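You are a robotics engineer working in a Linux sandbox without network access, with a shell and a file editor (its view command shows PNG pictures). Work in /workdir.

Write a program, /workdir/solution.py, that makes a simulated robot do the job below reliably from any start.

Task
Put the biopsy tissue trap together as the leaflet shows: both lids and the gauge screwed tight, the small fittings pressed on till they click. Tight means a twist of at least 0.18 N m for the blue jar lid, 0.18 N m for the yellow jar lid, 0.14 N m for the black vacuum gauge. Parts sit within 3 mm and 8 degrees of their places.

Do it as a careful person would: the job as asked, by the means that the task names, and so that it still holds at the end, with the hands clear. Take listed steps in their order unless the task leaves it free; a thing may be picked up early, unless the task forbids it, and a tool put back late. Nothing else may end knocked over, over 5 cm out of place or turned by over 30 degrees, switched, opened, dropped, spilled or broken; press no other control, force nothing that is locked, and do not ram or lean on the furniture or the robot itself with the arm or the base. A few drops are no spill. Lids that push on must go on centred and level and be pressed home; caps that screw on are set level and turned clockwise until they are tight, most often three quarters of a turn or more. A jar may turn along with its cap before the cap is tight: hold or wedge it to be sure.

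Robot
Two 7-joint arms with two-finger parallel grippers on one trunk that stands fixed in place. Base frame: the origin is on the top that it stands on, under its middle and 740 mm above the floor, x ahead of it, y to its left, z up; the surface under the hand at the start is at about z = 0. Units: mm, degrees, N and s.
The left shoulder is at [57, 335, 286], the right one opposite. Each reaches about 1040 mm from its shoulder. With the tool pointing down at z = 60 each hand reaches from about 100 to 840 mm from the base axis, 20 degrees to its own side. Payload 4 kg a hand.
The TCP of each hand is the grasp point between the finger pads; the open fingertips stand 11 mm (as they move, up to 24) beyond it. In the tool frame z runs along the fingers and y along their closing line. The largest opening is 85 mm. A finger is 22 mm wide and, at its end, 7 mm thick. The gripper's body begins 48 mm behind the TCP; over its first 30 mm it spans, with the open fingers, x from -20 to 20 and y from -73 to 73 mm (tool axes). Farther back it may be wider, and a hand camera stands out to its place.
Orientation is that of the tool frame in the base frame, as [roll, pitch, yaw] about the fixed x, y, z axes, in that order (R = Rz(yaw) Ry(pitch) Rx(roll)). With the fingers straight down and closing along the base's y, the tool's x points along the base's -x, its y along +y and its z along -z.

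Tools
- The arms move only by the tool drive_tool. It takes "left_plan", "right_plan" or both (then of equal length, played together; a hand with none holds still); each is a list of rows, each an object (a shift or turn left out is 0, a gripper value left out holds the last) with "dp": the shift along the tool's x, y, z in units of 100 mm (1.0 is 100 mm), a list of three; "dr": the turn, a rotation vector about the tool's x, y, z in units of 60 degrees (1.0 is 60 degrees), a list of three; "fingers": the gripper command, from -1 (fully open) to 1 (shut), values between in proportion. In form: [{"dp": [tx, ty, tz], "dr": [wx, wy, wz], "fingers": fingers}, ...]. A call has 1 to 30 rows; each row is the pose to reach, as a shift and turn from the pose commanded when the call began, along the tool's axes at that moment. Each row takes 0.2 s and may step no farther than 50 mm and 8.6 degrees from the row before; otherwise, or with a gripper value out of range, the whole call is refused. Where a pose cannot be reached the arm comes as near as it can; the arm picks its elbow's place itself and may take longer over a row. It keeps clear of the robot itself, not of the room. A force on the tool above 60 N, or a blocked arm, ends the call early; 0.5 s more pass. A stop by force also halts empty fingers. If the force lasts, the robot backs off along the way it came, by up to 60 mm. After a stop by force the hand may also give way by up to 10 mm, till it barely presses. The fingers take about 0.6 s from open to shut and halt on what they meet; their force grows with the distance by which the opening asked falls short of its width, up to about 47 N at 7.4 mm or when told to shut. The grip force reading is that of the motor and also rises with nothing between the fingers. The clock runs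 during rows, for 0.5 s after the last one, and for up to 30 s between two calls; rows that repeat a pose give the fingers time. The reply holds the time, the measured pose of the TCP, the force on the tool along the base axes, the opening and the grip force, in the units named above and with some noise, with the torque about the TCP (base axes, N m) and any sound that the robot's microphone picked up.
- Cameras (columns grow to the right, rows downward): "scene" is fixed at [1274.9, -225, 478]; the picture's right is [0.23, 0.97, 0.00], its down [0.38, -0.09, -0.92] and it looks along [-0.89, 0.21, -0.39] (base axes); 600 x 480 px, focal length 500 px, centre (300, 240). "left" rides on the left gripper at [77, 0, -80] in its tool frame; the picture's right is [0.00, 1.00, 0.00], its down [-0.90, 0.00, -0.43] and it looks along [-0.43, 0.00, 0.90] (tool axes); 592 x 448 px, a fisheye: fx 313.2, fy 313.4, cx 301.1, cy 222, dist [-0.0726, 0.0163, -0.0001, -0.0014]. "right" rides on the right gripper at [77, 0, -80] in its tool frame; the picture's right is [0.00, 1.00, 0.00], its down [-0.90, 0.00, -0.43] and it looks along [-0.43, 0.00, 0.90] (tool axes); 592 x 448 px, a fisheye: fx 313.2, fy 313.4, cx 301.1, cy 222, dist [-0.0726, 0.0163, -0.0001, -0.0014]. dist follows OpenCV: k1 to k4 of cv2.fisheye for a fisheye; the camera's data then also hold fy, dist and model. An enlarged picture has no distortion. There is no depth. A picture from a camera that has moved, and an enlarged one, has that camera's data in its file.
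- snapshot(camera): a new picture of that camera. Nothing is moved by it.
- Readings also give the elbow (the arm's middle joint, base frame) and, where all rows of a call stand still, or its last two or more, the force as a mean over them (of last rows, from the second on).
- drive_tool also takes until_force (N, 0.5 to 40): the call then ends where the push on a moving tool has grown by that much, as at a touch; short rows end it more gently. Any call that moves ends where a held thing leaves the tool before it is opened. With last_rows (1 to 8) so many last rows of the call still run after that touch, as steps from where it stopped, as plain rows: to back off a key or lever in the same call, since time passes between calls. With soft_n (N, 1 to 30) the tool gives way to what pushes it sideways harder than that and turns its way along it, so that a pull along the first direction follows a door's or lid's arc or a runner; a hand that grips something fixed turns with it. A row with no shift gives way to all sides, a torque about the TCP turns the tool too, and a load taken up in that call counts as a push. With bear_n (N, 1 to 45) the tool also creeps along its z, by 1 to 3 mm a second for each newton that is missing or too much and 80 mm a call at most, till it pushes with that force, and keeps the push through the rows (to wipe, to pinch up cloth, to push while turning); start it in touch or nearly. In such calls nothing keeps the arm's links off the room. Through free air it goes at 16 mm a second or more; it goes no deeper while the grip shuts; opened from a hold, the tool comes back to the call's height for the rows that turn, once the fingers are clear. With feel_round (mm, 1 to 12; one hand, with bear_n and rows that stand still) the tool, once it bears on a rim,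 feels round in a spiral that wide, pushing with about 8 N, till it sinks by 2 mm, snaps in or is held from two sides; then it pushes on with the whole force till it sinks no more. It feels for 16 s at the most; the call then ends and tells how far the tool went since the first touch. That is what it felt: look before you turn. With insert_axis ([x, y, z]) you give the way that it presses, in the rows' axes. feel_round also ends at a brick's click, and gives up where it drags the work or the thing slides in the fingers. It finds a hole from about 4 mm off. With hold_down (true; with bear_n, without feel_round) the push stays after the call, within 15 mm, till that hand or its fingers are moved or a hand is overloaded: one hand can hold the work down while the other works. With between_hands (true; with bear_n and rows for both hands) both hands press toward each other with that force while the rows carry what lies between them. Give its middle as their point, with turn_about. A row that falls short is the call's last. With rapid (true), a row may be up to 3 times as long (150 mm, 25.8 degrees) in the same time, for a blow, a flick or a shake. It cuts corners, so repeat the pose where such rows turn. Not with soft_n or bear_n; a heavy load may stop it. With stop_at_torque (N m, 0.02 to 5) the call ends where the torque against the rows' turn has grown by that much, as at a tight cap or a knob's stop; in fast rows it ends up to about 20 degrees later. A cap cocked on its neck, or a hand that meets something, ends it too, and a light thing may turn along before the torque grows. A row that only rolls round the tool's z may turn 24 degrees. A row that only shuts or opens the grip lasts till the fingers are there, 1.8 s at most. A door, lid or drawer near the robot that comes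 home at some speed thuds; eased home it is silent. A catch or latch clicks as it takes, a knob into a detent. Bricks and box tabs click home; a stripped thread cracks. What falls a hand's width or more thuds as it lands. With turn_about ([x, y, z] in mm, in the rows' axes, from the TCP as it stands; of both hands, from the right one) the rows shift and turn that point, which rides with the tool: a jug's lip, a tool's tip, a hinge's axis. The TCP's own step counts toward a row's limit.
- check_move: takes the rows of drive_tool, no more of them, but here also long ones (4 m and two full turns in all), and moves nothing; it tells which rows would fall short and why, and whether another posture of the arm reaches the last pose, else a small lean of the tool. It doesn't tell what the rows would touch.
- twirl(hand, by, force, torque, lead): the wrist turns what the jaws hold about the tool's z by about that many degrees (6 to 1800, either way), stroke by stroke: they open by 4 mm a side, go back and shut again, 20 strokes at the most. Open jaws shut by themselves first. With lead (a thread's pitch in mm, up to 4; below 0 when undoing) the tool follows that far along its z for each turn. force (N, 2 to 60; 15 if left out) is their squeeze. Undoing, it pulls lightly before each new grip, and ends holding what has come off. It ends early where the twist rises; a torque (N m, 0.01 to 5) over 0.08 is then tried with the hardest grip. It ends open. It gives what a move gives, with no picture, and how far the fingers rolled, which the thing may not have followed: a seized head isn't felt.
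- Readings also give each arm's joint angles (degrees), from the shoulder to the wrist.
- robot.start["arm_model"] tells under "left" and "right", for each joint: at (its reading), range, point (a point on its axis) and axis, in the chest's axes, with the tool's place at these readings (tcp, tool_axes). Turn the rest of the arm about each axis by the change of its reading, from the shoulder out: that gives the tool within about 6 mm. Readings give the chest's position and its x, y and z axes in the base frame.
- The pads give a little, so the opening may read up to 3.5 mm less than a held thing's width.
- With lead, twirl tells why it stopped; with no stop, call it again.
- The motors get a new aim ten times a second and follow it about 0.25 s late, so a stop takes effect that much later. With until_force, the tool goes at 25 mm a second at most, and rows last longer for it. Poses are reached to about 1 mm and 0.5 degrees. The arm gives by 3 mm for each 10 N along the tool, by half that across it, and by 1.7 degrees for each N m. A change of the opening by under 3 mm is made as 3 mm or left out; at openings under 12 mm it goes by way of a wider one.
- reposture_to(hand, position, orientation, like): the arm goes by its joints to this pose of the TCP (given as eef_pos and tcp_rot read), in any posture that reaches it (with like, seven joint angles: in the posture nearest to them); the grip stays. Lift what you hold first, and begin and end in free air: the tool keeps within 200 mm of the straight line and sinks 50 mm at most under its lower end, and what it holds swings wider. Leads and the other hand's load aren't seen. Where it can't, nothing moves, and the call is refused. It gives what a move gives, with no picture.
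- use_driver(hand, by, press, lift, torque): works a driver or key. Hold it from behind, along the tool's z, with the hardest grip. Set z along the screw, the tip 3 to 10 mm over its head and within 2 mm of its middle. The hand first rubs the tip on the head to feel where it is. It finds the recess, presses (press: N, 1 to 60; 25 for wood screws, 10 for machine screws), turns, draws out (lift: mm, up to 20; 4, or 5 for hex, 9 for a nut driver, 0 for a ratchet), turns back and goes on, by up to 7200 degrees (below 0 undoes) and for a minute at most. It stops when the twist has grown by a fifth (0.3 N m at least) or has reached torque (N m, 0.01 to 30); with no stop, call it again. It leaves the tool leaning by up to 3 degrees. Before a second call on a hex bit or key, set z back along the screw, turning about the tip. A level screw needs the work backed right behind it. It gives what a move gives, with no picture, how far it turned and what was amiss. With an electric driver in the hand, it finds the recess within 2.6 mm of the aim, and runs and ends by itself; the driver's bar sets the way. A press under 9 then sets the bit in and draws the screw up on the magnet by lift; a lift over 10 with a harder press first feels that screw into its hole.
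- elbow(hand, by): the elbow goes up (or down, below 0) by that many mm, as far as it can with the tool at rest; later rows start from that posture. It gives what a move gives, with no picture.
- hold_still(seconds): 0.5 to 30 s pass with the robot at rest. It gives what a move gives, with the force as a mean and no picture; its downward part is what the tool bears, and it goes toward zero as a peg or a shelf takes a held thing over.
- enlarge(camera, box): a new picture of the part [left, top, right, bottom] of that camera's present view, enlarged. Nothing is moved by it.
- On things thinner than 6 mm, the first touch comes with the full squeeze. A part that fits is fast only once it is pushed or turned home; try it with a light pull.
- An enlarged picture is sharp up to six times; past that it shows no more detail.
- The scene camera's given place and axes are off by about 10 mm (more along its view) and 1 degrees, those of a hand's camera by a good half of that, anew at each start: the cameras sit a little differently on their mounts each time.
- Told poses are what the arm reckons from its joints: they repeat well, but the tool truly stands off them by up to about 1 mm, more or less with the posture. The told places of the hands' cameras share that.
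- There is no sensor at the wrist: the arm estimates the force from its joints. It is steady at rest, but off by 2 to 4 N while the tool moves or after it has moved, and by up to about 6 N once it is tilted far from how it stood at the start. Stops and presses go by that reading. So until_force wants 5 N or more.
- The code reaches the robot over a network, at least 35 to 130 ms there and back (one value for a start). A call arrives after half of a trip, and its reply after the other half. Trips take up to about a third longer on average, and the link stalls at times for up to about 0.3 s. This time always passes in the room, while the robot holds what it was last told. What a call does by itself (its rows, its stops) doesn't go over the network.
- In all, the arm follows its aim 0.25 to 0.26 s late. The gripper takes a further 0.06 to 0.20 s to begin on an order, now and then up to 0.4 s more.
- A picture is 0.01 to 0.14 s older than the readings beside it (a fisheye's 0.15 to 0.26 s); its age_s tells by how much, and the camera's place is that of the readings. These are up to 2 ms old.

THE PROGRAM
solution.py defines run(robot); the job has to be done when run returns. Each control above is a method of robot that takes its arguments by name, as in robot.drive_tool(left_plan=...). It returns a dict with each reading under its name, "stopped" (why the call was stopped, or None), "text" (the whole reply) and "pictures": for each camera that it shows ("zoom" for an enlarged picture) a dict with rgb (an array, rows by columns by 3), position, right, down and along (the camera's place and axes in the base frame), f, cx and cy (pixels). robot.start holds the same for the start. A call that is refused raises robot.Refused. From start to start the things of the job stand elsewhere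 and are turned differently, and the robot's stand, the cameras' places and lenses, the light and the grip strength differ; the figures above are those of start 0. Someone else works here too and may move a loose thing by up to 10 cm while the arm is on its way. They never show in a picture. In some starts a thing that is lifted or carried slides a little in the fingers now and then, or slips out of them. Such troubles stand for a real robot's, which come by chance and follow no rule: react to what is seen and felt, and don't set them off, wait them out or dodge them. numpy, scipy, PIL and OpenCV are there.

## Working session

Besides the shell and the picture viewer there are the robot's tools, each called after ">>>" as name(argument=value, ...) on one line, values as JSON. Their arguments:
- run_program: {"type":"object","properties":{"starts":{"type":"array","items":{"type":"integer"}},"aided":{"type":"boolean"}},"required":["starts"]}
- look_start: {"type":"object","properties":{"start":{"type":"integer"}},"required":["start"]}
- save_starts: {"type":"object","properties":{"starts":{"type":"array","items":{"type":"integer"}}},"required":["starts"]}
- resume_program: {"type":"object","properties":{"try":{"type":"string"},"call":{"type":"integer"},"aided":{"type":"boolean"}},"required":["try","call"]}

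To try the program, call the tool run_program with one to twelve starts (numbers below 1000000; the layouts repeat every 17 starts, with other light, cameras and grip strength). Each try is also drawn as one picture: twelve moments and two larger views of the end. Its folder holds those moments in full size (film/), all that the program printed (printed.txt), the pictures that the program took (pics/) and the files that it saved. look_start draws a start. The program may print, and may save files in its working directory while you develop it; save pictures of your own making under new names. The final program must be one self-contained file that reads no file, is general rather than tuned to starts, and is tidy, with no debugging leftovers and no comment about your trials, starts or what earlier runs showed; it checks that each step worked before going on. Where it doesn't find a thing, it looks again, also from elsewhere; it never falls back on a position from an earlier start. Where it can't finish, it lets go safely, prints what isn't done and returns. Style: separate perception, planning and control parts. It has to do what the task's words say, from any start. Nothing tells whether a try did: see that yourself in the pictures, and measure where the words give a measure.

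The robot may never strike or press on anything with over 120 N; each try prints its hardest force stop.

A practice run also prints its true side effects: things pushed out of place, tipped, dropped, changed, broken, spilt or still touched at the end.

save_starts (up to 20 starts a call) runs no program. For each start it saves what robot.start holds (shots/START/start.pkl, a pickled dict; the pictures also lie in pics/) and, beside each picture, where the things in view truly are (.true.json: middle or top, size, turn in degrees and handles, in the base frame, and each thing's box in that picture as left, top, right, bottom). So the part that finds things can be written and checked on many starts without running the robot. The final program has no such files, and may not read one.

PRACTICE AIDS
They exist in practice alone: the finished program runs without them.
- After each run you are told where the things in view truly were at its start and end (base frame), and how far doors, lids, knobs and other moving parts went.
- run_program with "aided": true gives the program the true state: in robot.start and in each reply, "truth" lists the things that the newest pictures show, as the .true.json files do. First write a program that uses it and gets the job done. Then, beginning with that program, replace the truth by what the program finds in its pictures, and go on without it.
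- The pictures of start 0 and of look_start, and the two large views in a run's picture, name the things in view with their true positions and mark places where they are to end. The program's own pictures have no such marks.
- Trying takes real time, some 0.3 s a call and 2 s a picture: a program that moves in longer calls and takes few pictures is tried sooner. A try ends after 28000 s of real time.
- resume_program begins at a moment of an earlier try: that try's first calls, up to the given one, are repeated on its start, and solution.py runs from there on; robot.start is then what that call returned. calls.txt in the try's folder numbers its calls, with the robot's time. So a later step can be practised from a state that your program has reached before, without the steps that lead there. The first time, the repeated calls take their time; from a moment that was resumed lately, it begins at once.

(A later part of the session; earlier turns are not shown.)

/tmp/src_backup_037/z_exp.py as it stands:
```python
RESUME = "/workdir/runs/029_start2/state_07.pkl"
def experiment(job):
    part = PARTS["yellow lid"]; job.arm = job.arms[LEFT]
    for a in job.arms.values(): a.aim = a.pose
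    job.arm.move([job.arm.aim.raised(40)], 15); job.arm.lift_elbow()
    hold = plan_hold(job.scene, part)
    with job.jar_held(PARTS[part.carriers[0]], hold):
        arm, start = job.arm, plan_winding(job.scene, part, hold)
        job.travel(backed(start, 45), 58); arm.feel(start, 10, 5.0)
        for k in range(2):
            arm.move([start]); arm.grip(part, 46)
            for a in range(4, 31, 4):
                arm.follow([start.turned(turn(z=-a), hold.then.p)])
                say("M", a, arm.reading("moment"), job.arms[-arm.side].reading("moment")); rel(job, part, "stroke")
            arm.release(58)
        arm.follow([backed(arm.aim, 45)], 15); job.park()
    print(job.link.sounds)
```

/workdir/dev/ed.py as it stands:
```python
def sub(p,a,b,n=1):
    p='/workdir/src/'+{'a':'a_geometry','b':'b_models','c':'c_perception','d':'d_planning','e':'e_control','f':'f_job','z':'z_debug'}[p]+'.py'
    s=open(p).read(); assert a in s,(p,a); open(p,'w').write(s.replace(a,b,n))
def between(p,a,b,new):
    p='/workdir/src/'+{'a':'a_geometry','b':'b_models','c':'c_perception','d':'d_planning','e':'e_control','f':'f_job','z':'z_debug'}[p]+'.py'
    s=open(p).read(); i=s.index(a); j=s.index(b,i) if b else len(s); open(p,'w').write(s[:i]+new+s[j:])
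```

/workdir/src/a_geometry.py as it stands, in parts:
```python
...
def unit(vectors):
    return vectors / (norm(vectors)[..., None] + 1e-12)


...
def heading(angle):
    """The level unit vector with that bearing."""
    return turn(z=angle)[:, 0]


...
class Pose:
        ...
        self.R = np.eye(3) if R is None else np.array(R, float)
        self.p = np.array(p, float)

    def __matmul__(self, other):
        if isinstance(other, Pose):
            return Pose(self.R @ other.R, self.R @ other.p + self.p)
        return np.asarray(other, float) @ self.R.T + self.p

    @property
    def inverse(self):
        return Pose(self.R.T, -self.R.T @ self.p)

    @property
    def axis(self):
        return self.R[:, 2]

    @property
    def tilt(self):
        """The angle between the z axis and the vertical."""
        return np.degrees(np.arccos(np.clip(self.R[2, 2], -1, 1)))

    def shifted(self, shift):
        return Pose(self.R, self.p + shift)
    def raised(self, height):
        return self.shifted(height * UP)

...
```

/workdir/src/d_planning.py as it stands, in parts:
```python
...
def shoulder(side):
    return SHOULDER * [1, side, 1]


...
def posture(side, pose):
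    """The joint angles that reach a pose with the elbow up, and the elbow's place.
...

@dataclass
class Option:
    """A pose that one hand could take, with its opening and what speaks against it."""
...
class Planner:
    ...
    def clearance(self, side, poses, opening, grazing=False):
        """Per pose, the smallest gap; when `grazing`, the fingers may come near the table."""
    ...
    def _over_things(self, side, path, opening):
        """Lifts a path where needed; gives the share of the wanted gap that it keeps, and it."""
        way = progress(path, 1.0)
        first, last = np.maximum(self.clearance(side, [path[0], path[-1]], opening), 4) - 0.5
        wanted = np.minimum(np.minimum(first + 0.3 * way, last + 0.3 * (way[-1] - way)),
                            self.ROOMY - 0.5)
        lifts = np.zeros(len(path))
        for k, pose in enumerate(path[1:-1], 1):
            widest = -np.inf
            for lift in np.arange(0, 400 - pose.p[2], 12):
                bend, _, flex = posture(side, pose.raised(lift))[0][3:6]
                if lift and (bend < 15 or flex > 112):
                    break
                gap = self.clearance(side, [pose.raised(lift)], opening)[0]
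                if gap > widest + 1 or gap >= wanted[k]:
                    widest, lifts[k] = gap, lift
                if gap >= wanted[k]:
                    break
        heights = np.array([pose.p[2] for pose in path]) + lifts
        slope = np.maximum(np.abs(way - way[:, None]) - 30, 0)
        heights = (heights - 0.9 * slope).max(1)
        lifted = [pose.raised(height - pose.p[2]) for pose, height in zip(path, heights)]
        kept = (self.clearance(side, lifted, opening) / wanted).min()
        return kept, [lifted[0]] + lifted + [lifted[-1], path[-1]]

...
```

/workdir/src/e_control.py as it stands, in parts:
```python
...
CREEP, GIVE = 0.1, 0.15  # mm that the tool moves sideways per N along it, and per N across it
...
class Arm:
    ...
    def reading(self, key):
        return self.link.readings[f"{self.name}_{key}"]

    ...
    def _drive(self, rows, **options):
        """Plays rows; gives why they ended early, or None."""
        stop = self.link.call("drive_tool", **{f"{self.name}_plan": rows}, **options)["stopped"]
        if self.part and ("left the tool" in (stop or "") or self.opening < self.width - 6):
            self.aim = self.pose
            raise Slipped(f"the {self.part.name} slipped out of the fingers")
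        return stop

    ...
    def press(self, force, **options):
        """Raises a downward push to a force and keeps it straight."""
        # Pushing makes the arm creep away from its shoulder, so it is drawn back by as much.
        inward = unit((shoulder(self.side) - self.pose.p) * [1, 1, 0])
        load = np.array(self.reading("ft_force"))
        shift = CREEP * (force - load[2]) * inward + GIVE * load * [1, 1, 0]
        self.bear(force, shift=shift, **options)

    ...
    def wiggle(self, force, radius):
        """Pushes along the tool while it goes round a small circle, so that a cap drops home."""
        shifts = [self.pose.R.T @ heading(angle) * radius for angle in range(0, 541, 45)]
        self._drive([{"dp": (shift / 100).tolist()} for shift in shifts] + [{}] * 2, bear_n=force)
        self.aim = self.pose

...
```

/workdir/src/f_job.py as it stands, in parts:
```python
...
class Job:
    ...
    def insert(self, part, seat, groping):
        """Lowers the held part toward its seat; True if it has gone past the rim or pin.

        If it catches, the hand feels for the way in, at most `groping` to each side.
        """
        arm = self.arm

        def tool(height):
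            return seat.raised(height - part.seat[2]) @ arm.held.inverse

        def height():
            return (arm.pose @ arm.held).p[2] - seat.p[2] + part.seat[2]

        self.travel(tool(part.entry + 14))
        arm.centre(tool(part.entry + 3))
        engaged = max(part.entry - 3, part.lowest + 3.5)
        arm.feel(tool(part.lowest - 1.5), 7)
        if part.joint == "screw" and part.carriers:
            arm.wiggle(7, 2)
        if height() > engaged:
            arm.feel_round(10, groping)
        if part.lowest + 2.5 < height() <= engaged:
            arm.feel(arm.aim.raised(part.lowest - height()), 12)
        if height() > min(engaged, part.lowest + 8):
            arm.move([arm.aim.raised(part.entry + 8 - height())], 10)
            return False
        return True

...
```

```bash
cd /workdir; cat /tmp/t9.py; cat /tmp/l1.py; cat src/z_debug.py; cat src/z_exp.py; cat dev/lib.py
```

```text
import sys,os; sys.path.insert(0,'/workdir/dev')
from lib import *
for run,p,yaw,near in(('048_start83',(625.8,-25.3,200.2),12,(626,-24,47)),('048_start90',(575,47.6,200),30,(575,47,75))):
    sc,d=state(run,13); sc.loose.pop('silencer'); near=np.array(near,float)
    P=Planner(sc); start=tool_pose(p,yaw); side=RIGHT
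    ahead=bearing(near-shoulder(side))
    for tw in(50,-50):
        goal=P.viewpoint(side,near*[1,1,0],ahead+tw,OPEN,distance=370,slant=14)
        print(run,'goal',goal.p,yaw_and_lean(goal),posture(side,goal)[0],sc.leaflet.p)
        path=arc(side,start,goal); print(P.clearance(side,path,OPEN))
        for q in P.route(side,start,goal,OPEN): print('  ',q.p,posture(side,q)[0][3:6],P.clearance(side,[q],OPEN))
        break
import re,glob,os,numpy as np
num=lambda s:[float(x) for x in s.split()]
for f in sorted(glob.glob('/workdir/runs/0[34]*/log.txt')):
    run=f.split('/')[-2]
    if run[:3] not in('034','035','036','037','048'): continue
    L=open(f).read().split('\n')
    for i,l in enumerate(L):
        m=re.search(r'insert (\w+ lid) (\w+) foot-seat \[(.*?)\]',l)
        if not m: continue
        j=i
        while 'centre' not in L[j]: j-=1
        rows=[]
        for k in range(j-1,i):
            q=re.search(r'    [lr] (\d+) (\{.*?\})? ?\[(.*?)\] F \[(.*?)\]',L[k])
            if q: rows.append((q.group(2) or '',num(q.group(3)),num(q.group(4))))
        d=num(m.group(3)); off=np.array(d)-rows[-1][1]
        t=j
        while ' take ' not in L[t]: t-=1
        h=j
        while ' held ' not in L[h]: h-=1
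        nxt=next((x for x in L[i:] if 'mounted' in x or 'insert' in x and x!=l),'')
        tilt=re.search(r'tilt [\d.]+/(\d+)',nxt)
        s=' '.join(f"{'W' if r[0]=='{'+chr(39)+'bear_n'+chr(39)+': 7}' else 'S' if 'round' in r[0] else 'f' if 'until' in r[0] else 'b'}{r[1][2]+off[2]:.1f}@{r[2][2]:.0f}" for r in rows[1:])
        print(run,m.group(1)[0],re.search(r'(left|right)',L[t]).group(1)[0],re.search(r'lean (\d+)',L[t]).group(1).rjust(2),'ez',num(re.search(r'err \[(.*?)\]',L[h]).group(1))[2] if 'err' in L[h] else '',m.group(2)[0],s,'xy',d[:2],'T',tilt and tilt.group(1))


# ---- development only ----
import pickle, time, os, functools
np.set_printoptions(precision=1, suppress=True, linewidth=200)
RESUME = None
LOG = open("log.txt", "w", buffering=1)
STATE = dict(calls=0, job=None, truth={}, shots=0)
def say(*a, loud=False):
    j = STATE["job"]; line = f"[{STATE['calls']} {j.link.readings.get('clock', 0):.0f}] " + " ".join(str(x) for x in a)
    LOG.write(line + "\n")
    if loud: print(line)
def flat(x):
    if isinstance(x, Pose): return ("Pose", x.R, x.p)
    if isinstance(x, dict): return {k: flat(v) for k, v in x.items()}
    if isinstance(x, list): return [flat(v) for v in x]
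    return x
def unflat(x):
    if isinstance(x, tuple) and len(x) == 3 and isinstance(x[0], str) and x[0] == "Pose": return Pose(x[1], x[2])
    if isinstance(x, dict): return {k: unflat(v) for k, v in x.items()}
    if isinstance(x, list): return [unflat(v) for v in x]
    return x
def hook(owner, name):
    def deco(f):
        old = getattr(owner, name) if not isinstance(owner, dict) else owner[name]
        new = functools.wraps(old)(lambda *a, **k: f(old, *a, **k))
        owner.__setitem__(name, new) if isinstance(owner, dict) else setattr(owner, name, new)
    return deco
def true_of(name):
    c = [t for n, t in STATE["truth"].items() if all(w in n for w in name.split()) and not (name == "float" and "cage" in n)]
    return c[0] if c else None
def versus(part, pose):
    t = true_of(part.name)
    return f"err {pose @ (0, 0, part.shape.height / 2) - t['centre']} tilt {pose.tilt:.1f}/{t['tilt']}" if t and pose else ""
def shot(tag, pic, items):
    im = np.ascontiguousarray(pic.rgb[..., ::-1]).copy()
    for (shape, pose), col in zip(items, [(255, 0, 255), (0, 255, 255), (0, 0, 255), (255, 255, 0)]):
        if pose is None: continue
        pts = seen_outline(shape, pose, pic, max(.4, 4 / pic.scale(pose.p)))[0]
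        for u in (pic.project(pose @ pts) + .5).astype(int):
            if 0 <= u[0] < im.shape[1] - 1 and 0 <= u[1] < im.shape[0] - 1: im[u[1]:u[1] + 1, u[0]:u[0] + 2] = col
    cv2.imwrite(f"o{STATE['calls']:04d}_{tag.replace(' ', '_')}.jpg", im, [1, 88])
@hook(Link, "call")
def _(old, self, tool, **k):
    STATE["calls"] += 1
    r = old(self, tool, **k)
    for t in r.get("truth") or []:
        o = STATE["truth"].get(t["name"])
        if o and any(w in t["name"] for w in ("leaflet", "stand", "tray")) and "centre" in t and norm(np.subtract(o["centre"], t["centre"])) > 0.8: say("MOVED", t["name"], np.subtract(t["centre"], o["centre"]))
        STATE["truth"][t["name"]] = t
    if tool in ("elbow", "reposture_to"): say("   ", tool, k["hand"], np.array(r[k["hand"] + "_joint angles"]), r[k["hand"] + "_elbow"], r["stopped"] or "")
    if tool == "drive_tool":
        h = "left" if "left_plan" in k else "right"
        o = "right" if h == "left" else "left"
        extra = [l[:110] for l in r["text"].split("\n") if not l.startswith(("clock", "left_", "right_", "chest")) and "joints allow" not in l]
        say("   ", h[0], len(k[h + "_plan"]), {a: b for a, b in k.items() if "plan" not in a and a != "insert_axis"} or "", np.array(r[h + "_eef_pos"]), "F", np.array(r[h + "_ft_force"]), "Mz", r[h + "_moment"][2], *(["other", np.array(r[o + "_ft_force"]), r[o + "_moment"][2]] if STATE["job"].hold or STATE.get("both") else []), "op", r[h + "_opening"], "J", np.round(r[h + "_joint angles"][2:]).astype(int), "E", int(r[h + "_elbow"][2]), *extra)
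    return r
@hook(Arm, "centre")
def _(old, self, pose, *a):
    n = STATE["calls"]; old(self, pose, *a); say("centre", STATE["calls"] - n, np.round(self.pose.p - pose.p, 2).tolist(), "rot", turn_of(self.pose.R @ pose.R.T))
@hook(Scene, "check_part")
def _(old, self, part, picture, anew):
    before = self.loose[part.name]; ok = old(self, part, picture, anew); pose = self.loose[part.name]
    say("check_part", part.name, ok, f"{match(part.shape, pose, [picture], 1.0)[0]:.2f}", "moved", pose.p - before.p, versus(part, pose))
    shot("look " + part.name, picture, [(part.shape, pose)]); return ok
@hook(Scene, "check_stand")
def _(old, self, pictures, **k):
    before = self.stand; ok = old(self, pictures, **k)
    views = [p.behind(self.things(["stand", "trays"])) for p in pictures]
    say("check_stand", ok, f"{match(STAND, self.stand, views, 1.0)[0]:.2f}", self.stand.p, f"yaw {bearing(self.stand.R[:, 0]):.1f}", "moved", self.stand.p - before.p); return ok
@hook(Scene, "read_part")
def _(old, self, part, pictures, near=None, *a):
    old(self, part, pictures, near, *a); pose = self.loose.get(part.name)
    say("read_part", part.name, near, pose and pose.p, versus(part, pose), loud=near is not None or pose is None)
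@hook(globals(), "find_held")
def _(old, part, tool, held, picture):
    s, pose = old(part, tool, held, picture); new = tool.inverse @ pose
    say("held", part.name, f"{s:.2f}", "foot", new.p, "moved", new.p - held.p, "rot", turn_of(new.R @ held.R.T), versus(part, pose))
    shot("held " + part.name, picture, [(part.shape, pose)]); return s, pose
@hook(Scene, "seat_for")
def _(old, self, part, spin, picture):
    seat = old(self, part, spin, picture); say("seat", part.name, self.stand.inverse @ seat.p - part.seat)
    c = [(PARTS[n].shape, (self.stand @ self.mounted[n]).shifted((seat.p - (self.stand @ self.mounted[n]).p) * [1, 1, 0] * (len(part.carriers) == 1))) for n in part.carriers]
    shot("seat " + part.name, picture, [(STAND, self.stand)] + c); return seat
@hook(Scene, "find_mounted")
def _(old, self, part, picture):
    s, pose = old(self, part, picture); say("mounted", part.name, f"{s:.2f}", pose and self.stand.inverse @ pose.p - part.seat, versus(part, pose))
    shot("mounted " + part.name, picture, [(part.shape, pose)]); return s, pose
@hook(Job, "insert")
def _(old, self, part, seat, groping):
    ok = old(self, part, seat, groping); a = self.arm; d = (a.pose @ a.held).p - seat.p
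    say("insert", part.name, ok, "foot-seat", d, "F", np.array(a.reading("ft_force")), loud=not ok); return ok
@hook(Job, "stroke")
def _(old, self, part, start, angle, push, *a, **k):
    r = old(self, part, start, angle, push, *a, **k); say("stroke", part.name, f"{angle:.0f} at {push}: {r[0]:.0f}", r[1]); return r
def rel(job, part, tag):
    if not STATE["truth"]: return
    job.link.call("snapshot", camera="scene"); l, j = true_of(part.name), true_of((*part.carriers, "stand")[0])
    r = l["yaw"] - j["yaw"]; first = STATE.setdefault("rel" + part.name, r)
    say("REL", part.name, tag, f"rel {wrap(r):.0f} left {wrap(r - first + 360 * part.turns):.0f} jar {j['yaw']:.0f} lid z {l['foot_top_z']} tilt {l['tilt']}", loud=tag == "end" or (tag == "down" and not part.carriers))
@hook(Job, "screw_down")
def _(old, self, part, *a, **k):
    rel(self, part, "start"); old(self, part, *a, **k); rel(self, part, "down")
@hook(Job, "wind_tight")
def _(old, self, part):
    h = self.hold; say("hold", h.side, f"yaw {bearing(h.pose.axis):.0f}", h.pose.p); old(self, part); rel(self, part, "end")
@hook(Job, "take")
def _(old, self, part, grip):
    y, l = yaw_and_lean(grip.pose); say("take", part.name, self.arm.name, f"yaw {y:.0f} lean {norm(l):.0f} op {grip.opening}", grip.then and f"then {grip.then.tilt:.0f}"); old(self, part, grip)
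@hook(Job, "recover")
def _(old, self, trouble):
    say("TROUBLE", trouble); print(f"   at call {STATE['calls']}"); old(self, trouble)
@hook(Job, "complete")
def _(old, self, part):
    if RESUME and part.name in STATE["skip"]: return True
    pickle.dump(flat(dict(scene=vars(self.scene), side=self.arm.side, calls=STATE["calls"], cams={s: vars(a.camera) for s, a in self.arms.items()},
        aims={s: a.aim for s, a in self.arms.items()}, start=STATE["start"])), open(f"state_{list(PARTS).index(part.name):02d}.pkl", "wb"))
    say("=====", part.name, f"real {time.time() - STATE['t0']:.0f}"); return old(self, part)
@hook(Job, "survey")
def _(old, self):
    if not RESUME: old(self)
    for a in self.arms.values(): say("mount", a.name, a.camera.mount.p, turn_of(a.camera.mount.R), a.camera.gain)
@hook(Job, "take_stations")
def _(old, self):
    if not RESUME: old(self)
def run(robot):
    STATE["t0"] = time.time()
    if RESUME:
        d = unflat(pickle.load(open(RESUME, "rb"))); now = dict(robot.start); STATE["start"] = d["start"]
        class Proxy:
            start = d["start"]
            def __getattr__(self, k): return getattr(robot, k)
        job = Job(Proxy()); vars(job.scene).update(d["scene"]); job.arm = job.arms[d["side"]]; STATE["calls"] = d["calls"]
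        job.link.readings.update(robot.hold_still(seconds=0.5)); STATE["calls"] += 1
        for s, a in job.arms.items(): vars(a.camera).update(d["cams"][s]); a.aim = d["aims"][s]
        STATE["skip"] = list(PARTS)[:int(RESUME[-6:-4])]
    else:
        STATE["start"] = {k: v for k, v in robot.start.items()}; job = Job(robot)
    STATE["job"] = job
    if "experiment" in globals(): return experiment(job)
    undone = job.run()
    say("END undone", undone, f"real {time.time() - STATE['t0']:.0f}", loud=True)
def run(robot):
    def show(tag):
        r = robot.snapshot(camera="scene"); z = robot.enlarge(camera="right", box=[200, 200, 400, 400])
        for t in (r.get("truth") or []) :
            if any(w in t["name"] for w in ("yellow", "overflow", "cage")): print(tag, {k: v for k, v in t.items() if k not in ("box", "size", "handles")})
        print(r.get("right_eef_pos"), r.get("right_ft_force"))
        P = z["pictures"]["zoom"]
    show("now")
    robot.enlarge(camera="scene", box=[300, 230, 380, 310])
    robot.drive_tool(right_plan=[{}] * 4, bear_n=2)
    show("2N")
    robot.drive_tool(right_plan=[{"fingers": -0.55}] * 3)
    show("open")
import glob,sys,time,pickle,json
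sys.path.insert(0,'/workdir/dev')
for f in sorted(glob.glob('/workdir/src/[a-y]_*.py')): exec(compile(open(f).read(),f,'exec'))
from data import DIRS,load
from mont import mont
np.set_printoptions(precision=2,suppress=True,linewidth=200)
def overlay(pic,items,up=1,col=(255,0,255)):
    im=cv2.resize(np.ascontiguousarray(pic.rgb),None,fx=up,fy=up,interpolation=cv2.INTER_CUBIC)
    for shape,pose in items:
        pts,_,_=seen_outline(shape,pose,pic,max(.5,3/up/pic.scale(pose.p)))
        for u in ((pic.project(pose@pts)+.5)*up).astype(int):
            if 0<=u[0]<im.shape[1] and 0<=u[1]<im.shape[0]: im[u[1],u[0]]=col
    return im
def truth_of(T,name):
    c=[t for n,t in T.items() if all(w in n for w in name.split()) and not(name=='float' and 'cage' in n)]
    return c[0] if c else None
def survey(d):
    """pictures of a logged survey, mounts fitted to the true stand"""
    D=load(d); cams={h:Camera() for h in('left','right')}
    P=[Picture(l['pic'],cams[l['hand']]) for l in D['log']]
    for p in P:
        if p.bend is not None: p.screens.append((Block((-500,500),(12,500),(50,60)),p.told))
    t=D['T']['trap stand']; R=turn(z=t['yaw']); S=Pose(R,[*t['centre'][:2],0])
    for h,c in cams.items():
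        Q=[p for p in P if p.camera is c and p.bend is None]; c.balance(Q); Q=in_view(STAND,S,Q)
        calibrate(c,Q,S,.01)
        D['q'+h]=match(STAND,S,Q,1)[0]
    return D,P,S,cams
def scene_of(start):
    d=pickle.load(open(f'/workdir/dev/scenes/scene{start}.pkl','rb')); sc=Scene(); sc.table=d['table']; sc.heap=d['heap']
    sc.trays=[Pose(*t) for t in d['trays']]; sc.stand=Pose(*d['stand']); sc.leaflet=Pose(*d['leaflet']); sc.loose={n:Pose(*q) for n,q in d['loose'].items()}
    return sc
STARTS=[int(d.split('start')[1]) for d in DIRS]
def plot_scene(sc,out,centre=None,half=450,extra=(),size=800):
    im=np.full((size,size,3),255,np.uint8); c=np.array([420,0.]) if centre is None else np.array(centre[:2]); k=size/2/half
    uv=lambda P: np.c_[size/2-(P[:,1]-c[1])*k,size/2-(P[:,0]-c[0])*k].astype(int)
    for u in uv(Plan.cells[~sc.table.ravel()]): cv2.circle(im,tuple(map(int,u)),1,(220,220,220),-1)
    P=sc.points(); P=P[np.argsort(P[:,2])]; col=cv2.applyColorMap(np.uint8(np.clip(P[:,2]/100,0,1)*255)[:,None],cv2.COLORMAP_JET)[:,0]
    for u,q in zip(uv(P),col): cv2.circle(im,tuple(map(int,u)),1,tuple(map(int,q)),-1)
    for sp in extra:
        for u,r in zip(uv(sp[:,:3]),sp[:,3]): cv2.circle(im,tuple(map(int,u)),int(r*k),(0,0,0),1)
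    cv2.imwrite(out,im)
def unflat(x):
    if isinstance(x, tuple) and len(x) == 3 and isinstance(x[0], str) and x[0] == "Pose": return Pose(x[1], x[2])
    if isinstance(x, dict): return {k: unflat(v) for k, v in x.items()}
    if isinstance(x, list): return [unflat(v) for v in x]
    return x
def state(run,k):
    d=unflat(pickle.load(open(f'/workdir/runs/{run}/state_{k:02d}.pkl','rb'))); sc=Scene(); vars(sc).update(d['scene']); return sc,d
def replay(run,count=10):
    """the first `count` panoramas of a run, by side"""
    import os
    files=sorted(glob.glob(f'/workdir/runs/{run}/pics/*.json'),key=lambda f:int(os.path.basename(f).split('_')[0]))
    files=[f for f in files if not os.path.basename(f).startswith('000') and 'true' not in f]
    cams={LEFT:Camera(),RIGHT:Camera()}; views={LEFT:[],RIGHT:[]}; pend=[]; n=0
    def rd(f):
        d=json.load(open(f)); d['rgb']=cv2.imread(f[:-4]+'png')[...,::-1].copy(); return d
    for f in files:
        if 'zoom' in f: pend.append(f); continue
        if 'scene' in f or len(pend)<2: pend=[]; continue
        side=LEFT if 'left' in os.path.basename(f) else RIGHT; d=rd(f); told=Picture(d,Camera()).told
        tool=told@Pose(np.transpose([[0,1,0],[-.903,0,-.43],[-.43,0,.903]]),CAMERA_AT).inverse
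        own=[(b,tool) for b in finger_blocks(85)]
        views[side]+=[Picture(x,cams[side],own) for x in [d]+[rd(g) for g in pend[-2:]]]; pend=[]; n+=1
        if n==count: break
    for s in cams: cams[s].balance(sharp(views[s]))
    return views,cams
```

```bash
cd /workdir; python3 /tmp/l1.py | cut -c1-170
```

```text
034_start36 b l  0 ez -0.1 T f7.9@1 W7.9@7 xy [0.5, -0.7] T 0
034_start37 b r  0 ez 0.5 T f7.8@6 W7.7@7 xy [0.8, 0.4] T 0
034_start37 y l  0 ez 0.9 T f7.7@1 W7.5@9 xy [0.9, -1.1] T 0
034_start45 b r  0 ez 0.6 T f9.5@-1 W7.1@7 xy [0.0, 0.8] T 0
034_start45 y r  0 ez 0.3 T f6.9@2 W6.8@7 xy [0.0, -0.3] T 0
035_start51 b r  0 ez -0.1 T f9.1@-0 W7.5@6 xy [0.4, -0.0] T 0
035_start51 y r  0 ez 0.7 T f10.1@1 W9.8@7 f9.2@12 xy [1.4, 0.9] T 0
035_start52 b r  0 ez -0.2 T f7.2@8 W7.3@7 xy [-0.6, 0.7] T 0
035_start52 y r  0 ez 0.5 T f10.3@2 W9.9@7 S7.4@9 b7.7@2 xy [-1.9, -1.1] T 0
035_start53 b l  0 ez 0.8 T f7.3@5 W7.3@7 xy [-0.0, 0.0] T 0
035_start53 y l  0 ez 1.1 T f6.9@5 W6.8@8 xy [-0.1, 0.4] T 0
035_start54 b r  0 ez 0.6 T f7.4@3 W7.3@8 xy [-0.4, 0.4] T 0
035_start54 y l 10 ez -0.0 T f7.2@5 W7.1@7 xy [0.6, -0.4] T 0
035_start55 b r  0 ez 0.6 T f6.6@4 W6.5@8 xy [0.5, -0.4] T 0
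035_start55 y r  0 ez 1.0 T f10.7@2 W10.0@6 S6.9@7 b7.1@2 xy [-1.0, -1.1] T 0
035_start56 b r  0 ez 0.6 T f7.3@5 W7.2@7 xy [-0.5, -0.3] T 0
035_start56 y r  0 ez 0.8 T f6.4@5 W6.4@7 xy [-0.0, 1.0] T 0
035_start57 b r  0 ez 0.6 T f7.1@5 W7.1@7 xy [0.9, 0.3] T 0
035_start57 y r  0 ez 0.6 T f7.0@5 W7.0@6 xy [0.6, 0.1] T 0
035_start58 b r  0 ez 0.1 T f7.3@5 W7.2@7 xy [0.2, 0.1] T 0
035_start58 y l  0 ez 0.9 T f7.3@4 W7.2@7 xy [0.4, 0.3] T 0
037_start59 b r  0 ez 0.4 T f7.1@4 W7.1@7 xy [0.4, 0.1] T 0
037_start59 y r  0 ez 0.6 T f7.6@5 W7.6@6 xy [1.6, 1.1] T 0
037_start60 b r  0 ez 0.3 T f9.2@-1 W6.9@6 xy [0.1, 0.6] T 0
037_start60 y r  0 ez 0.4 T f6.9@4 W6.9@6 xy [-0.1, 0.6] T 0
037_start61 b r  0 ez 0.2 T f7.2@4 W7.2@6 xy [-0.1, 0.8] T 0
037_start61 y r  0 ez 0.4 T f7.6@4 W7.6@8 xy [0.2, 0.4] T 0
037_start62 b r  0 ez -0.0 T f7.0@6 W7.0@8 xy [-0.4, -0.2] T 0
037_start62 y r  0 ez 0.4 T f6.7@4 W6.7@7 xy [-0.2, 0.0] T 0
037_start63 b r  0 ez 0.6 T f6.6@4 W6.6@7 xy [0.2, 0.4] T 0
037_start63 y r  0 ez 0.9 T f8.7@0 W6.9@7 xy [0.7, 0.3] T 0
037_start64 b r  0 ez 0.2 T f8.0@1 W7.8@7 xy [-0.3, 0.1] T 0
037_start64 y r  0 ez 0.4 T f9.9@1 W9.5@6 f9.4@10 xy [1.5, 0.8] T 0
037_start65 b r  0 ez 0.6 T f8.7@4 W8.5@6 xy [1.9, 1.2] T 0
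037_start65 y l  0 ez 0.5 T f10.3@2 W9.8@7 S8.4@7 b8.5@1 xy [0.9, -3.3] T 0
037_start66 b r  0 ez 0.0 T f7.8@2 W7.7@7 xy [-0.1, -0.1] T 0
037_start66 y r 10 ez -0.2 T f7.2@4 W7.1@6 xy [1.0, 0.6] T 0
037_start68 b r  0 ez 0.4 T f10.2@0 W10.1@8 S7.8@5 b7.9@2 xy [0.5, -0.0] T 0
037_start68 y r  0 ez -0.1 T f10.6@1 W7.9@6 xy [0.7, -0.0] T 0
048_start78 b r  0 ez 1.3 T f10.4@0 W9.9@7 S7.6@8 b7.7@2 xy [-2.1, -0.3] T 0
048_start78 y r  0 ez 0.7 T f9.9@1 W9.6@6 f9.3@12 xy [0.5, 1.5] T 31
048_start78 y l  0 ez 2.5 F f13.3@4 W13.2@9 S12.7@8 b12.9@3 b14.8@2 xy [-2.0, -2.7] T None
048_start78 y l  0 ez 1.8 F f12.3@2 W12.2@8 S12.0@8 b11.9@5 b15.4@-0 xy [-2.0, -3.7] T None
048_start78 y l  0 ez 2.3 T f11.3@0 W9.2@9 f9.1@13 xy [0.3, 1.7] T 0
048_start83 b r  0 ez 0.0 T f7.1@6 W7.1@6 xy [0.1, -0.2] T 0
048_start83 y r 10 ez 0.8 T f6.9@6 W6.9@7 xy [0.7, 0.5] T 0
048_start84 b r  0 ez 0.7 T f7.4@5 W7.4@6 xy [0.0, -0.3] T 0
048_start84 y r  0 ez 0.4 T f10.1@-0 W9.7@8 f9.5@14 xy [1.2, 1.7] T 0
048_start85 b r  0 ez 0.5 T f9.3@-0 W6.9@8 xy [0.2, 0.4] T 0
048_start85 y r  0 ez 0.5 T f10.5@0 W9.4@6 f8.6@12 xy [0.5, 1.9] T 0
048_start86 b r  0 ez 0.0 T f7.1@3 W7.1@8 xy [0.6, -0.5] T 0
048_start86 y r  0 ez 0.3 T f9.9@0 W9.5@5 f9.4@11 xy [2.2, 1.9] T 0
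048_start87 b l 10 ez 0.5 T f9.7@-1 W7.0@7 xy [0.9, -1.0] T 0
048_start87 y l  0 ez -0.0 T f6.8@1 W6.5@7 xy [0.1, -0.3] T 0
048_start88 b r  0 ez 0.9 T f6.8@1 W6.6@7 xy [1.2, -0.0] T 0
048_start88 y r 10 ez 1.0 F f10.2@0 W10.0@7 S9.7@7 b10.0@3 b14.8@-1 xy [-2.8, 2.1] T None
048_start88 y r 10 ez 1.6 F f10.5@-0 W10.1@6 S9.9@7 b10.2@3 b15.1@-2 xy [-3.9, 2.1] T None
048_start88 y r 10 ez 0.9 F f10.3@-1 W10.1@7 S10.3@6 b10.0@2 b14.1@-2 xy [-0.2, 5.5] T None
048_start88 y l  0 ez 0.9 T f10.0@1 W9.6@8 f9.2@13 xy [1.1, -0.5] T 0
048_start89 b r  0 ez 0.4 T f10.2@1 W9.8@7 S7.5@8 b7.6@0 xy [-1.3, -0.0] T 0
048_start89 y r  0 ez 0.4 T f10.1@2 W9.9@6 S7.4@6 b7.8@1 xy [-1.5, -1.6] T 0
048_start90 b r  0 ez -0.2 T f7.0@1 W7.0@7 xy [0.2, -0.2] T 0
048_start90 y r  0 ez 1.0 T f7.1@3 W7.1@6 xy [1.0, 0.2] T 0
048_start91 b r  0 ez 0.3 T f7.8@2 W7.8@6 xy [-0.1, 0.0] T 0
048_start91 y r  0 ez 0.4 T f10.6@2 W10.2@7 S7.5@10 b7.9@1 xy [0.1, -0.0] T 0
```

```bash
cd /workdir; cat dev/ed.py; cat dev/lg.sh; python3 /tmp/t9.py | head -70
```

```text
def sub(p,a,b,n=1):
    p='/workdir/src/'+{'a':'a_geometry','b':'b_models','c':'c_perception','d':'d_planning','e':'e_control','f':'f_job','z':'z_debug'}[p]+'.py'
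    s=open(p).read(); assert a in s,(p,a); open(p,'w').write(s.replace(a,b,n))
def between(p,a,b,new):
    p='/workdir/src/'+{'a':'a_geometry','b':'b_models','c':'c_perception','d':'d_planning','e':'e_control','f':'f_job','z':'z_debug'}[p]+'.py'
    s=open(p).read(); i=s.index(a); j=s.index(b,i) if b else len(s); open(p,'w').write(s[:i]+new+s[j:])
#!/bin/sh
# lg.sh run from to [width]
awk -F'[][ ]' -v a=$2 -v b=$3 '$2>=a && $2<=b' /workdir/runs/$1/log.txt | sed 's/head pan, tilt: \[[^]]*\]//; s/stopped in row \([0-9]*\) ([a-z ]*): /STOP\1 /; s/the force on the tool changed by as much as was asked[^h]*/felt /' | cut -c1-${4:-190}
048_start83 goal [613.91 -82.9  272.74] (np.float64(78.39725382973484), array([14.69, -3.02,  0.  ])) [ 17.41  37.02   0.    62.16 -13.63  73.86  63.99] [ 293.73 -212.7     0.01]
[19.59 18.34 17.38 16.69 16.25 16.02 15.57 15.29 15.18]
   [625.8  -25.3  343.76] [  0.    -0.   119.76] [22.]
   [625.8  -25.3  343.76] [  0.    -0.   119.76] [22.]
   [624.62 -32.68 362.  ] [  0.    -1.69 120.21] [22.]
   [623.34 -40.   371.4 ] [  0.    -3.44 120.09] [22.]
   [621.98 -47.28 380.47] [ 11.39  -4.96 113.48] [19.48]
   [620.54 -54.51 380.47] [ 21.46  -6.44 107.07] [17.29]
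   [619.01 -61.69 380.47] [ 28.09  -8.02 102.67] [16.41]
   [617.39 -68.81 371.18] [36.17 -9.6  96.88] [15.74]
   [615.69 -75.88 353.06] [ 44.81 -11.28  90.21] [15.26]
   [613.91 -82.9  334.96] [ 51.96 -13.15  84.43] [15.16]
   [613.91 -82.9  334.96] [ 51.96 -13.15  84.43] [15.16]
   [613.91 -82.9  272.74] [ 62.16 -13.63  73.86] [15.18]
048_start90 goal [571.02 -13.   272.74] (np.float64(86.20557647905308), array([14.97, -0.99,  0.  ])) [ 25.12  36.25   0.    63.55 -13.68  73.28  64.25] [ 257.02 -202.94    0.  ]
[19.19 17.87 16.9  16.27 15.95 15.53 15.23 15.15]
   [575.    47.6  355.02] [  0.    -0.   120.67] [22.]
   [575.    47.6  355.02] [  0.    -0.   120.67] [22.]
   [574.82  38.78 374.77] [  0.    -1.96 121.11] [22.]
   [574.51  30.02 387.17] [  0.    -3.99 121.1 ] [22.]
   [574.07  21.3  387.17] [ 16.52  -5.6  110.89] [17.94]
   [573.5   12.64 387.17] [ 25.54  -7.35 105.03] [16.48]
   [572.8    4.04 374.87] [35.88 -9.12 97.67] [15.69]
   [571.97  -4.51 355.26] [ 45.52 -11.04  90.26] [15.19]
   [571.02 -13.   335.68] [ 53.38 -13.17  83.91] [15.15]
   [571.02 -13.   335.68] [ 53.38 -13.17  83.91] [15.15]
   [571.02 -13.   272.74] [ 63.55 -13.68  73.28] [15.15]
```

```bash
cd /workdir; python3 - <<'EOF'
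import sys; sys.path.insert(0,'/workdir/dev')
from ed import *
between('d','        lifts = np.zeros(len(path))\n','        kept = (self.clearance','''        lifts, most = np.zeros(len(path)), np.array([headroom(side, pose) for pose in path])
        for k, pose in enumerate(path[1:-1], 1):
            best = -np.inf
            for lift in np.arange(0, most[k] + 1, 12):
                gap = min(self.clearance(side, [pose.raised(lift)], opening)[0], wanted[k])
                if gap - 0.03 * lift > best:
                    best, lifts[k] = gap - 0.03 * lift, lift
                if gap == wanted[k]:
                    break
        heights = np.array([pose.p[2] for pose in path])
        slope = np.maximum(np.abs(way - way[:, None]) - 30, 0)
        lifts = np.minimum((heights + lifts - 0.9 * slope).max(1) - heights, most)
        lifted = [pose.raised(lift) for pose, lift in zip(path, lifts)]
''')
sub('d','''@dataclass
class Option:''','''def headroom(side, pose):
    """How far the hand can rise from a pose."""
    for lift in np.arange(0, 400 - pose.p[2], 12):
        bend, _, flex = posture(side, pose.raised(lift + 12))[0][3:6]
        if bend < 15 or flex > 112:
            return lift
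    return max(400 - pose.p[2], 0)


@dataclass
class Option:''')
sub('f','engaged = max(part.entry - 3, part.lowest + 3.5)','engaged = max(part.entry - 3, part.lowest + 2.4)')
sub('e','''    @property
    def contorted(self):''','''    @property
    def inward(self):
        """The level direction toward its shoulder; a push makes the tool creep the other way."""
        return unit((shoulder(self.side) - self.pose.p) * [1, 1, 0])

    @property
    def contorted(self):''')
sub('e','''        # Pushing makes the arm creep away from its shoulder, so it is drawn back by as much.
        inward = unit((shoulder(self.side) - self.pose.p) * [1, 1, 0])
        load = np.array(self.reading("ft_force"))
        shift = CREEP * (force - load[2]) * inward + GIVE * load * [1, 1, 0]
''','''        load = np.array(self.reading("ft_force"))
        shift = CREEP * (force - load[2]) * self.inward + GIVE * load * [1, 1, 0]
''')
sub('e','''        shifts = [self.pose.R.T @ heading(angle) * radius for angle in range(0, 541, 45)]
        self._drive([{"dp": (shift / 100).tolist()} for shift in shifts] + [{}] * 2, bear_n=force)
''','''        circle = [radius * heading(angle) for angle in range(0, 541, 45)] + [np.zeros(3)] * 2
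        shifts = (circle + CREEP * force * self.inward) @ self.pose.R
        self._drive([{"dp": (shift / 100).tolist()} for shift in shifts], bear_n=force)
''')
EOF
python3 /tmp/t9.py | head -40; cat /tmp/t6.py
```

```text
048_start83 goal [613.91 -82.9  272.74] (np.float64(78.39725382973484), array([14.69, -3.02,  0.  ])) [ 17.41  37.02   0.    62.16 -13.63  73.86  63.99] [ 293.73 -212.7     0.01]
[19.59 18.34 17.38 16.69 16.25 16.02 15.57 15.29 15.18]
   [625.8  -25.3  209.27] [43.65 -0.   84.78] [19.49]
   [625.8  -25.3  209.27] [43.65 -0.   84.78] [19.49]
   [624.62 -32.68 218.34] [46.6  -1.48 82.91] [18.24]
   [623.34 -40.   227.4 ] [49.26 -3.01 81.26] [17.3]
   [621.98 -47.28 236.47] [51.66 -4.62 79.82] [16.63]
   [620.54 -54.51 245.54] [53.85 -6.28 78.58] [16.2]
   [619.01 -61.69 254.61] [55.85 -8.01 77.51] [15.98]
   [617.39 -68.81 263.67] [57.67 -9.8  76.61] [15.53]
   [615.69 -75.88 272.74] [ 59.34 -11.64  75.89] [15.27]
   [613.91 -82.9  272.74] [ 62.16 -13.63  73.86] [15.18]
   [613.91 -82.9  272.74] [ 62.16 -13.63  73.86] [15.18]
   [613.91 -82.9  272.74] [ 62.16 -13.63  73.86] [15.18]
048_start90 goal [571.02 -13.   272.74] (np.float64(86.20557647905308), array([14.97, -0.99,  0.  ])) [ 25.12  36.25   0.    63.55 -13.68  73.28  64.25] [ 257.02 -202.94    0.  ]
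[19.19 17.87 16.9  16.27 15.95 15.53 15.23 15.15]
   [575.    47.6  210.39] [45.09 -0.   84.15] [19.06]
   [575.    47.6  210.39] [45.09 -0.   84.15] [19.06]
   [574.82  38.78 220.78] [48.38 -1.69 82.07] [17.77]
   [574.51  30.02 231.17] [51.31 -3.47 80.28] [16.82]
   [574.07  21.3  241.57] [53.94 -5.33 78.74] [16.22]
   [573.5   12.64 251.96] [56.3  -7.28 77.46] [15.91]
   [572.8    4.04 262.35] [58.43 -9.3  76.4 ] [15.48]
   [571.97  -4.51 272.74] [ 60.34 -11.4   75.57] [15.21]
   [571.02 -13.   272.74] [ 63.55 -13.68  73.28] [15.15]
   [571.02 -13.   272.74] [ 63.55 -13.68  73.28] [15.15]
   [571.02 -13.   272.74] [ 63.55 -13.68  73.28] [15.15]
import sys; sys.path.insert(0,'/workdir/dev')
from lib import *
def desc(o):
    y,l=yaw_and_lean(o.pose); return f"{'LR'[o.side<0]}{norm(l):.0f}" + ("E" if o.width!=part.width else "")+(f"/{o.opening-o.width:.0f}" if o.opening-o.width<20 else '')
for st in (STARTS[int(sys.argv[1])::2] if len(sys.argv)==2 else map(int,sys.argv[2:])):
    sc=scene_of(st); side=LEFT; out=[]; t0=time.time()
    for part in PARTS.values():
        s=part.name.split()[-1][:4]+':'; t1=time.time()
        try:
            for k in range(4):
                g=plan_pick(sc,part,{side:0,-side:1}); side=g.side; pose=sc.loose[part.name]; held=g.pose.inverse@pose
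                c=Planner(sc,[part.name]).clearance(side,[g.pose],g.opening,True)[0]
                s+=desc(g)+(f'c{c:.0f}' if c<6 else '')
                if Planner(sc).viewpoint(side,pose@part.core,yaw_and_lean(g.pose)[0],g.opening) is None: s+='NOVIEW'
                del sc.loose[part.name]
                if g.then is None: break
                o=plan_put_down(sc,part,side,held,g.then); sc.loose[part.name]=o.then; s+=f'>{o.then.tilt:.0f}>'
            o=plan_seat(sc,part,side,held); c=Planner(sc,coaxial(part)).clearance(side,[o.pose],o.opening,True)[0]
            if c<6 or o.opening-part.width<20: s+=f' seat c{c:.0f}/{o.opening-part.width:.0f}'
            lk=plan_lookout(sc,part,held,o); dl=lk.p-o.pose.p
            if st==0: s+=f' look{dl[2]-part.entry+part.lowest:.0f},{norm(dl[:2]):.0f}'
            sc.mounted[part.name]=sc.stand.inverse@o.then.raised(part.seat[2]-part.lowest)
            if Planner(sc).viewpoint(side,sc.stand@sc.mounted[part.name]@(0,0,part.shape.height),yaw_and_lean(o.pose)[0],o.opening,distance=170) is None: s+='NOVIEW2'
            if part.joint=='press': plan_push(sc,part,side,sc.stand@part.seat+part.shape.height*UP,0)
            if part.joint=='screw':
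                s+=f" stroke{plan_stroke(sc,part,side)[1]:.0f}/{plan_stroke(sc,part,-side)[1]:.0f}"
        except Trouble as e: s+=' !!'+str(e); sc.loose.pop(part.name,0)
        if time.time()-t1>12: s+=f'[{time.time()-t1:.0f}s]'
        out.append(s)
    print(st,' | '.join(out),f'{time.time()-t0:.0f}s',flush=True)
```

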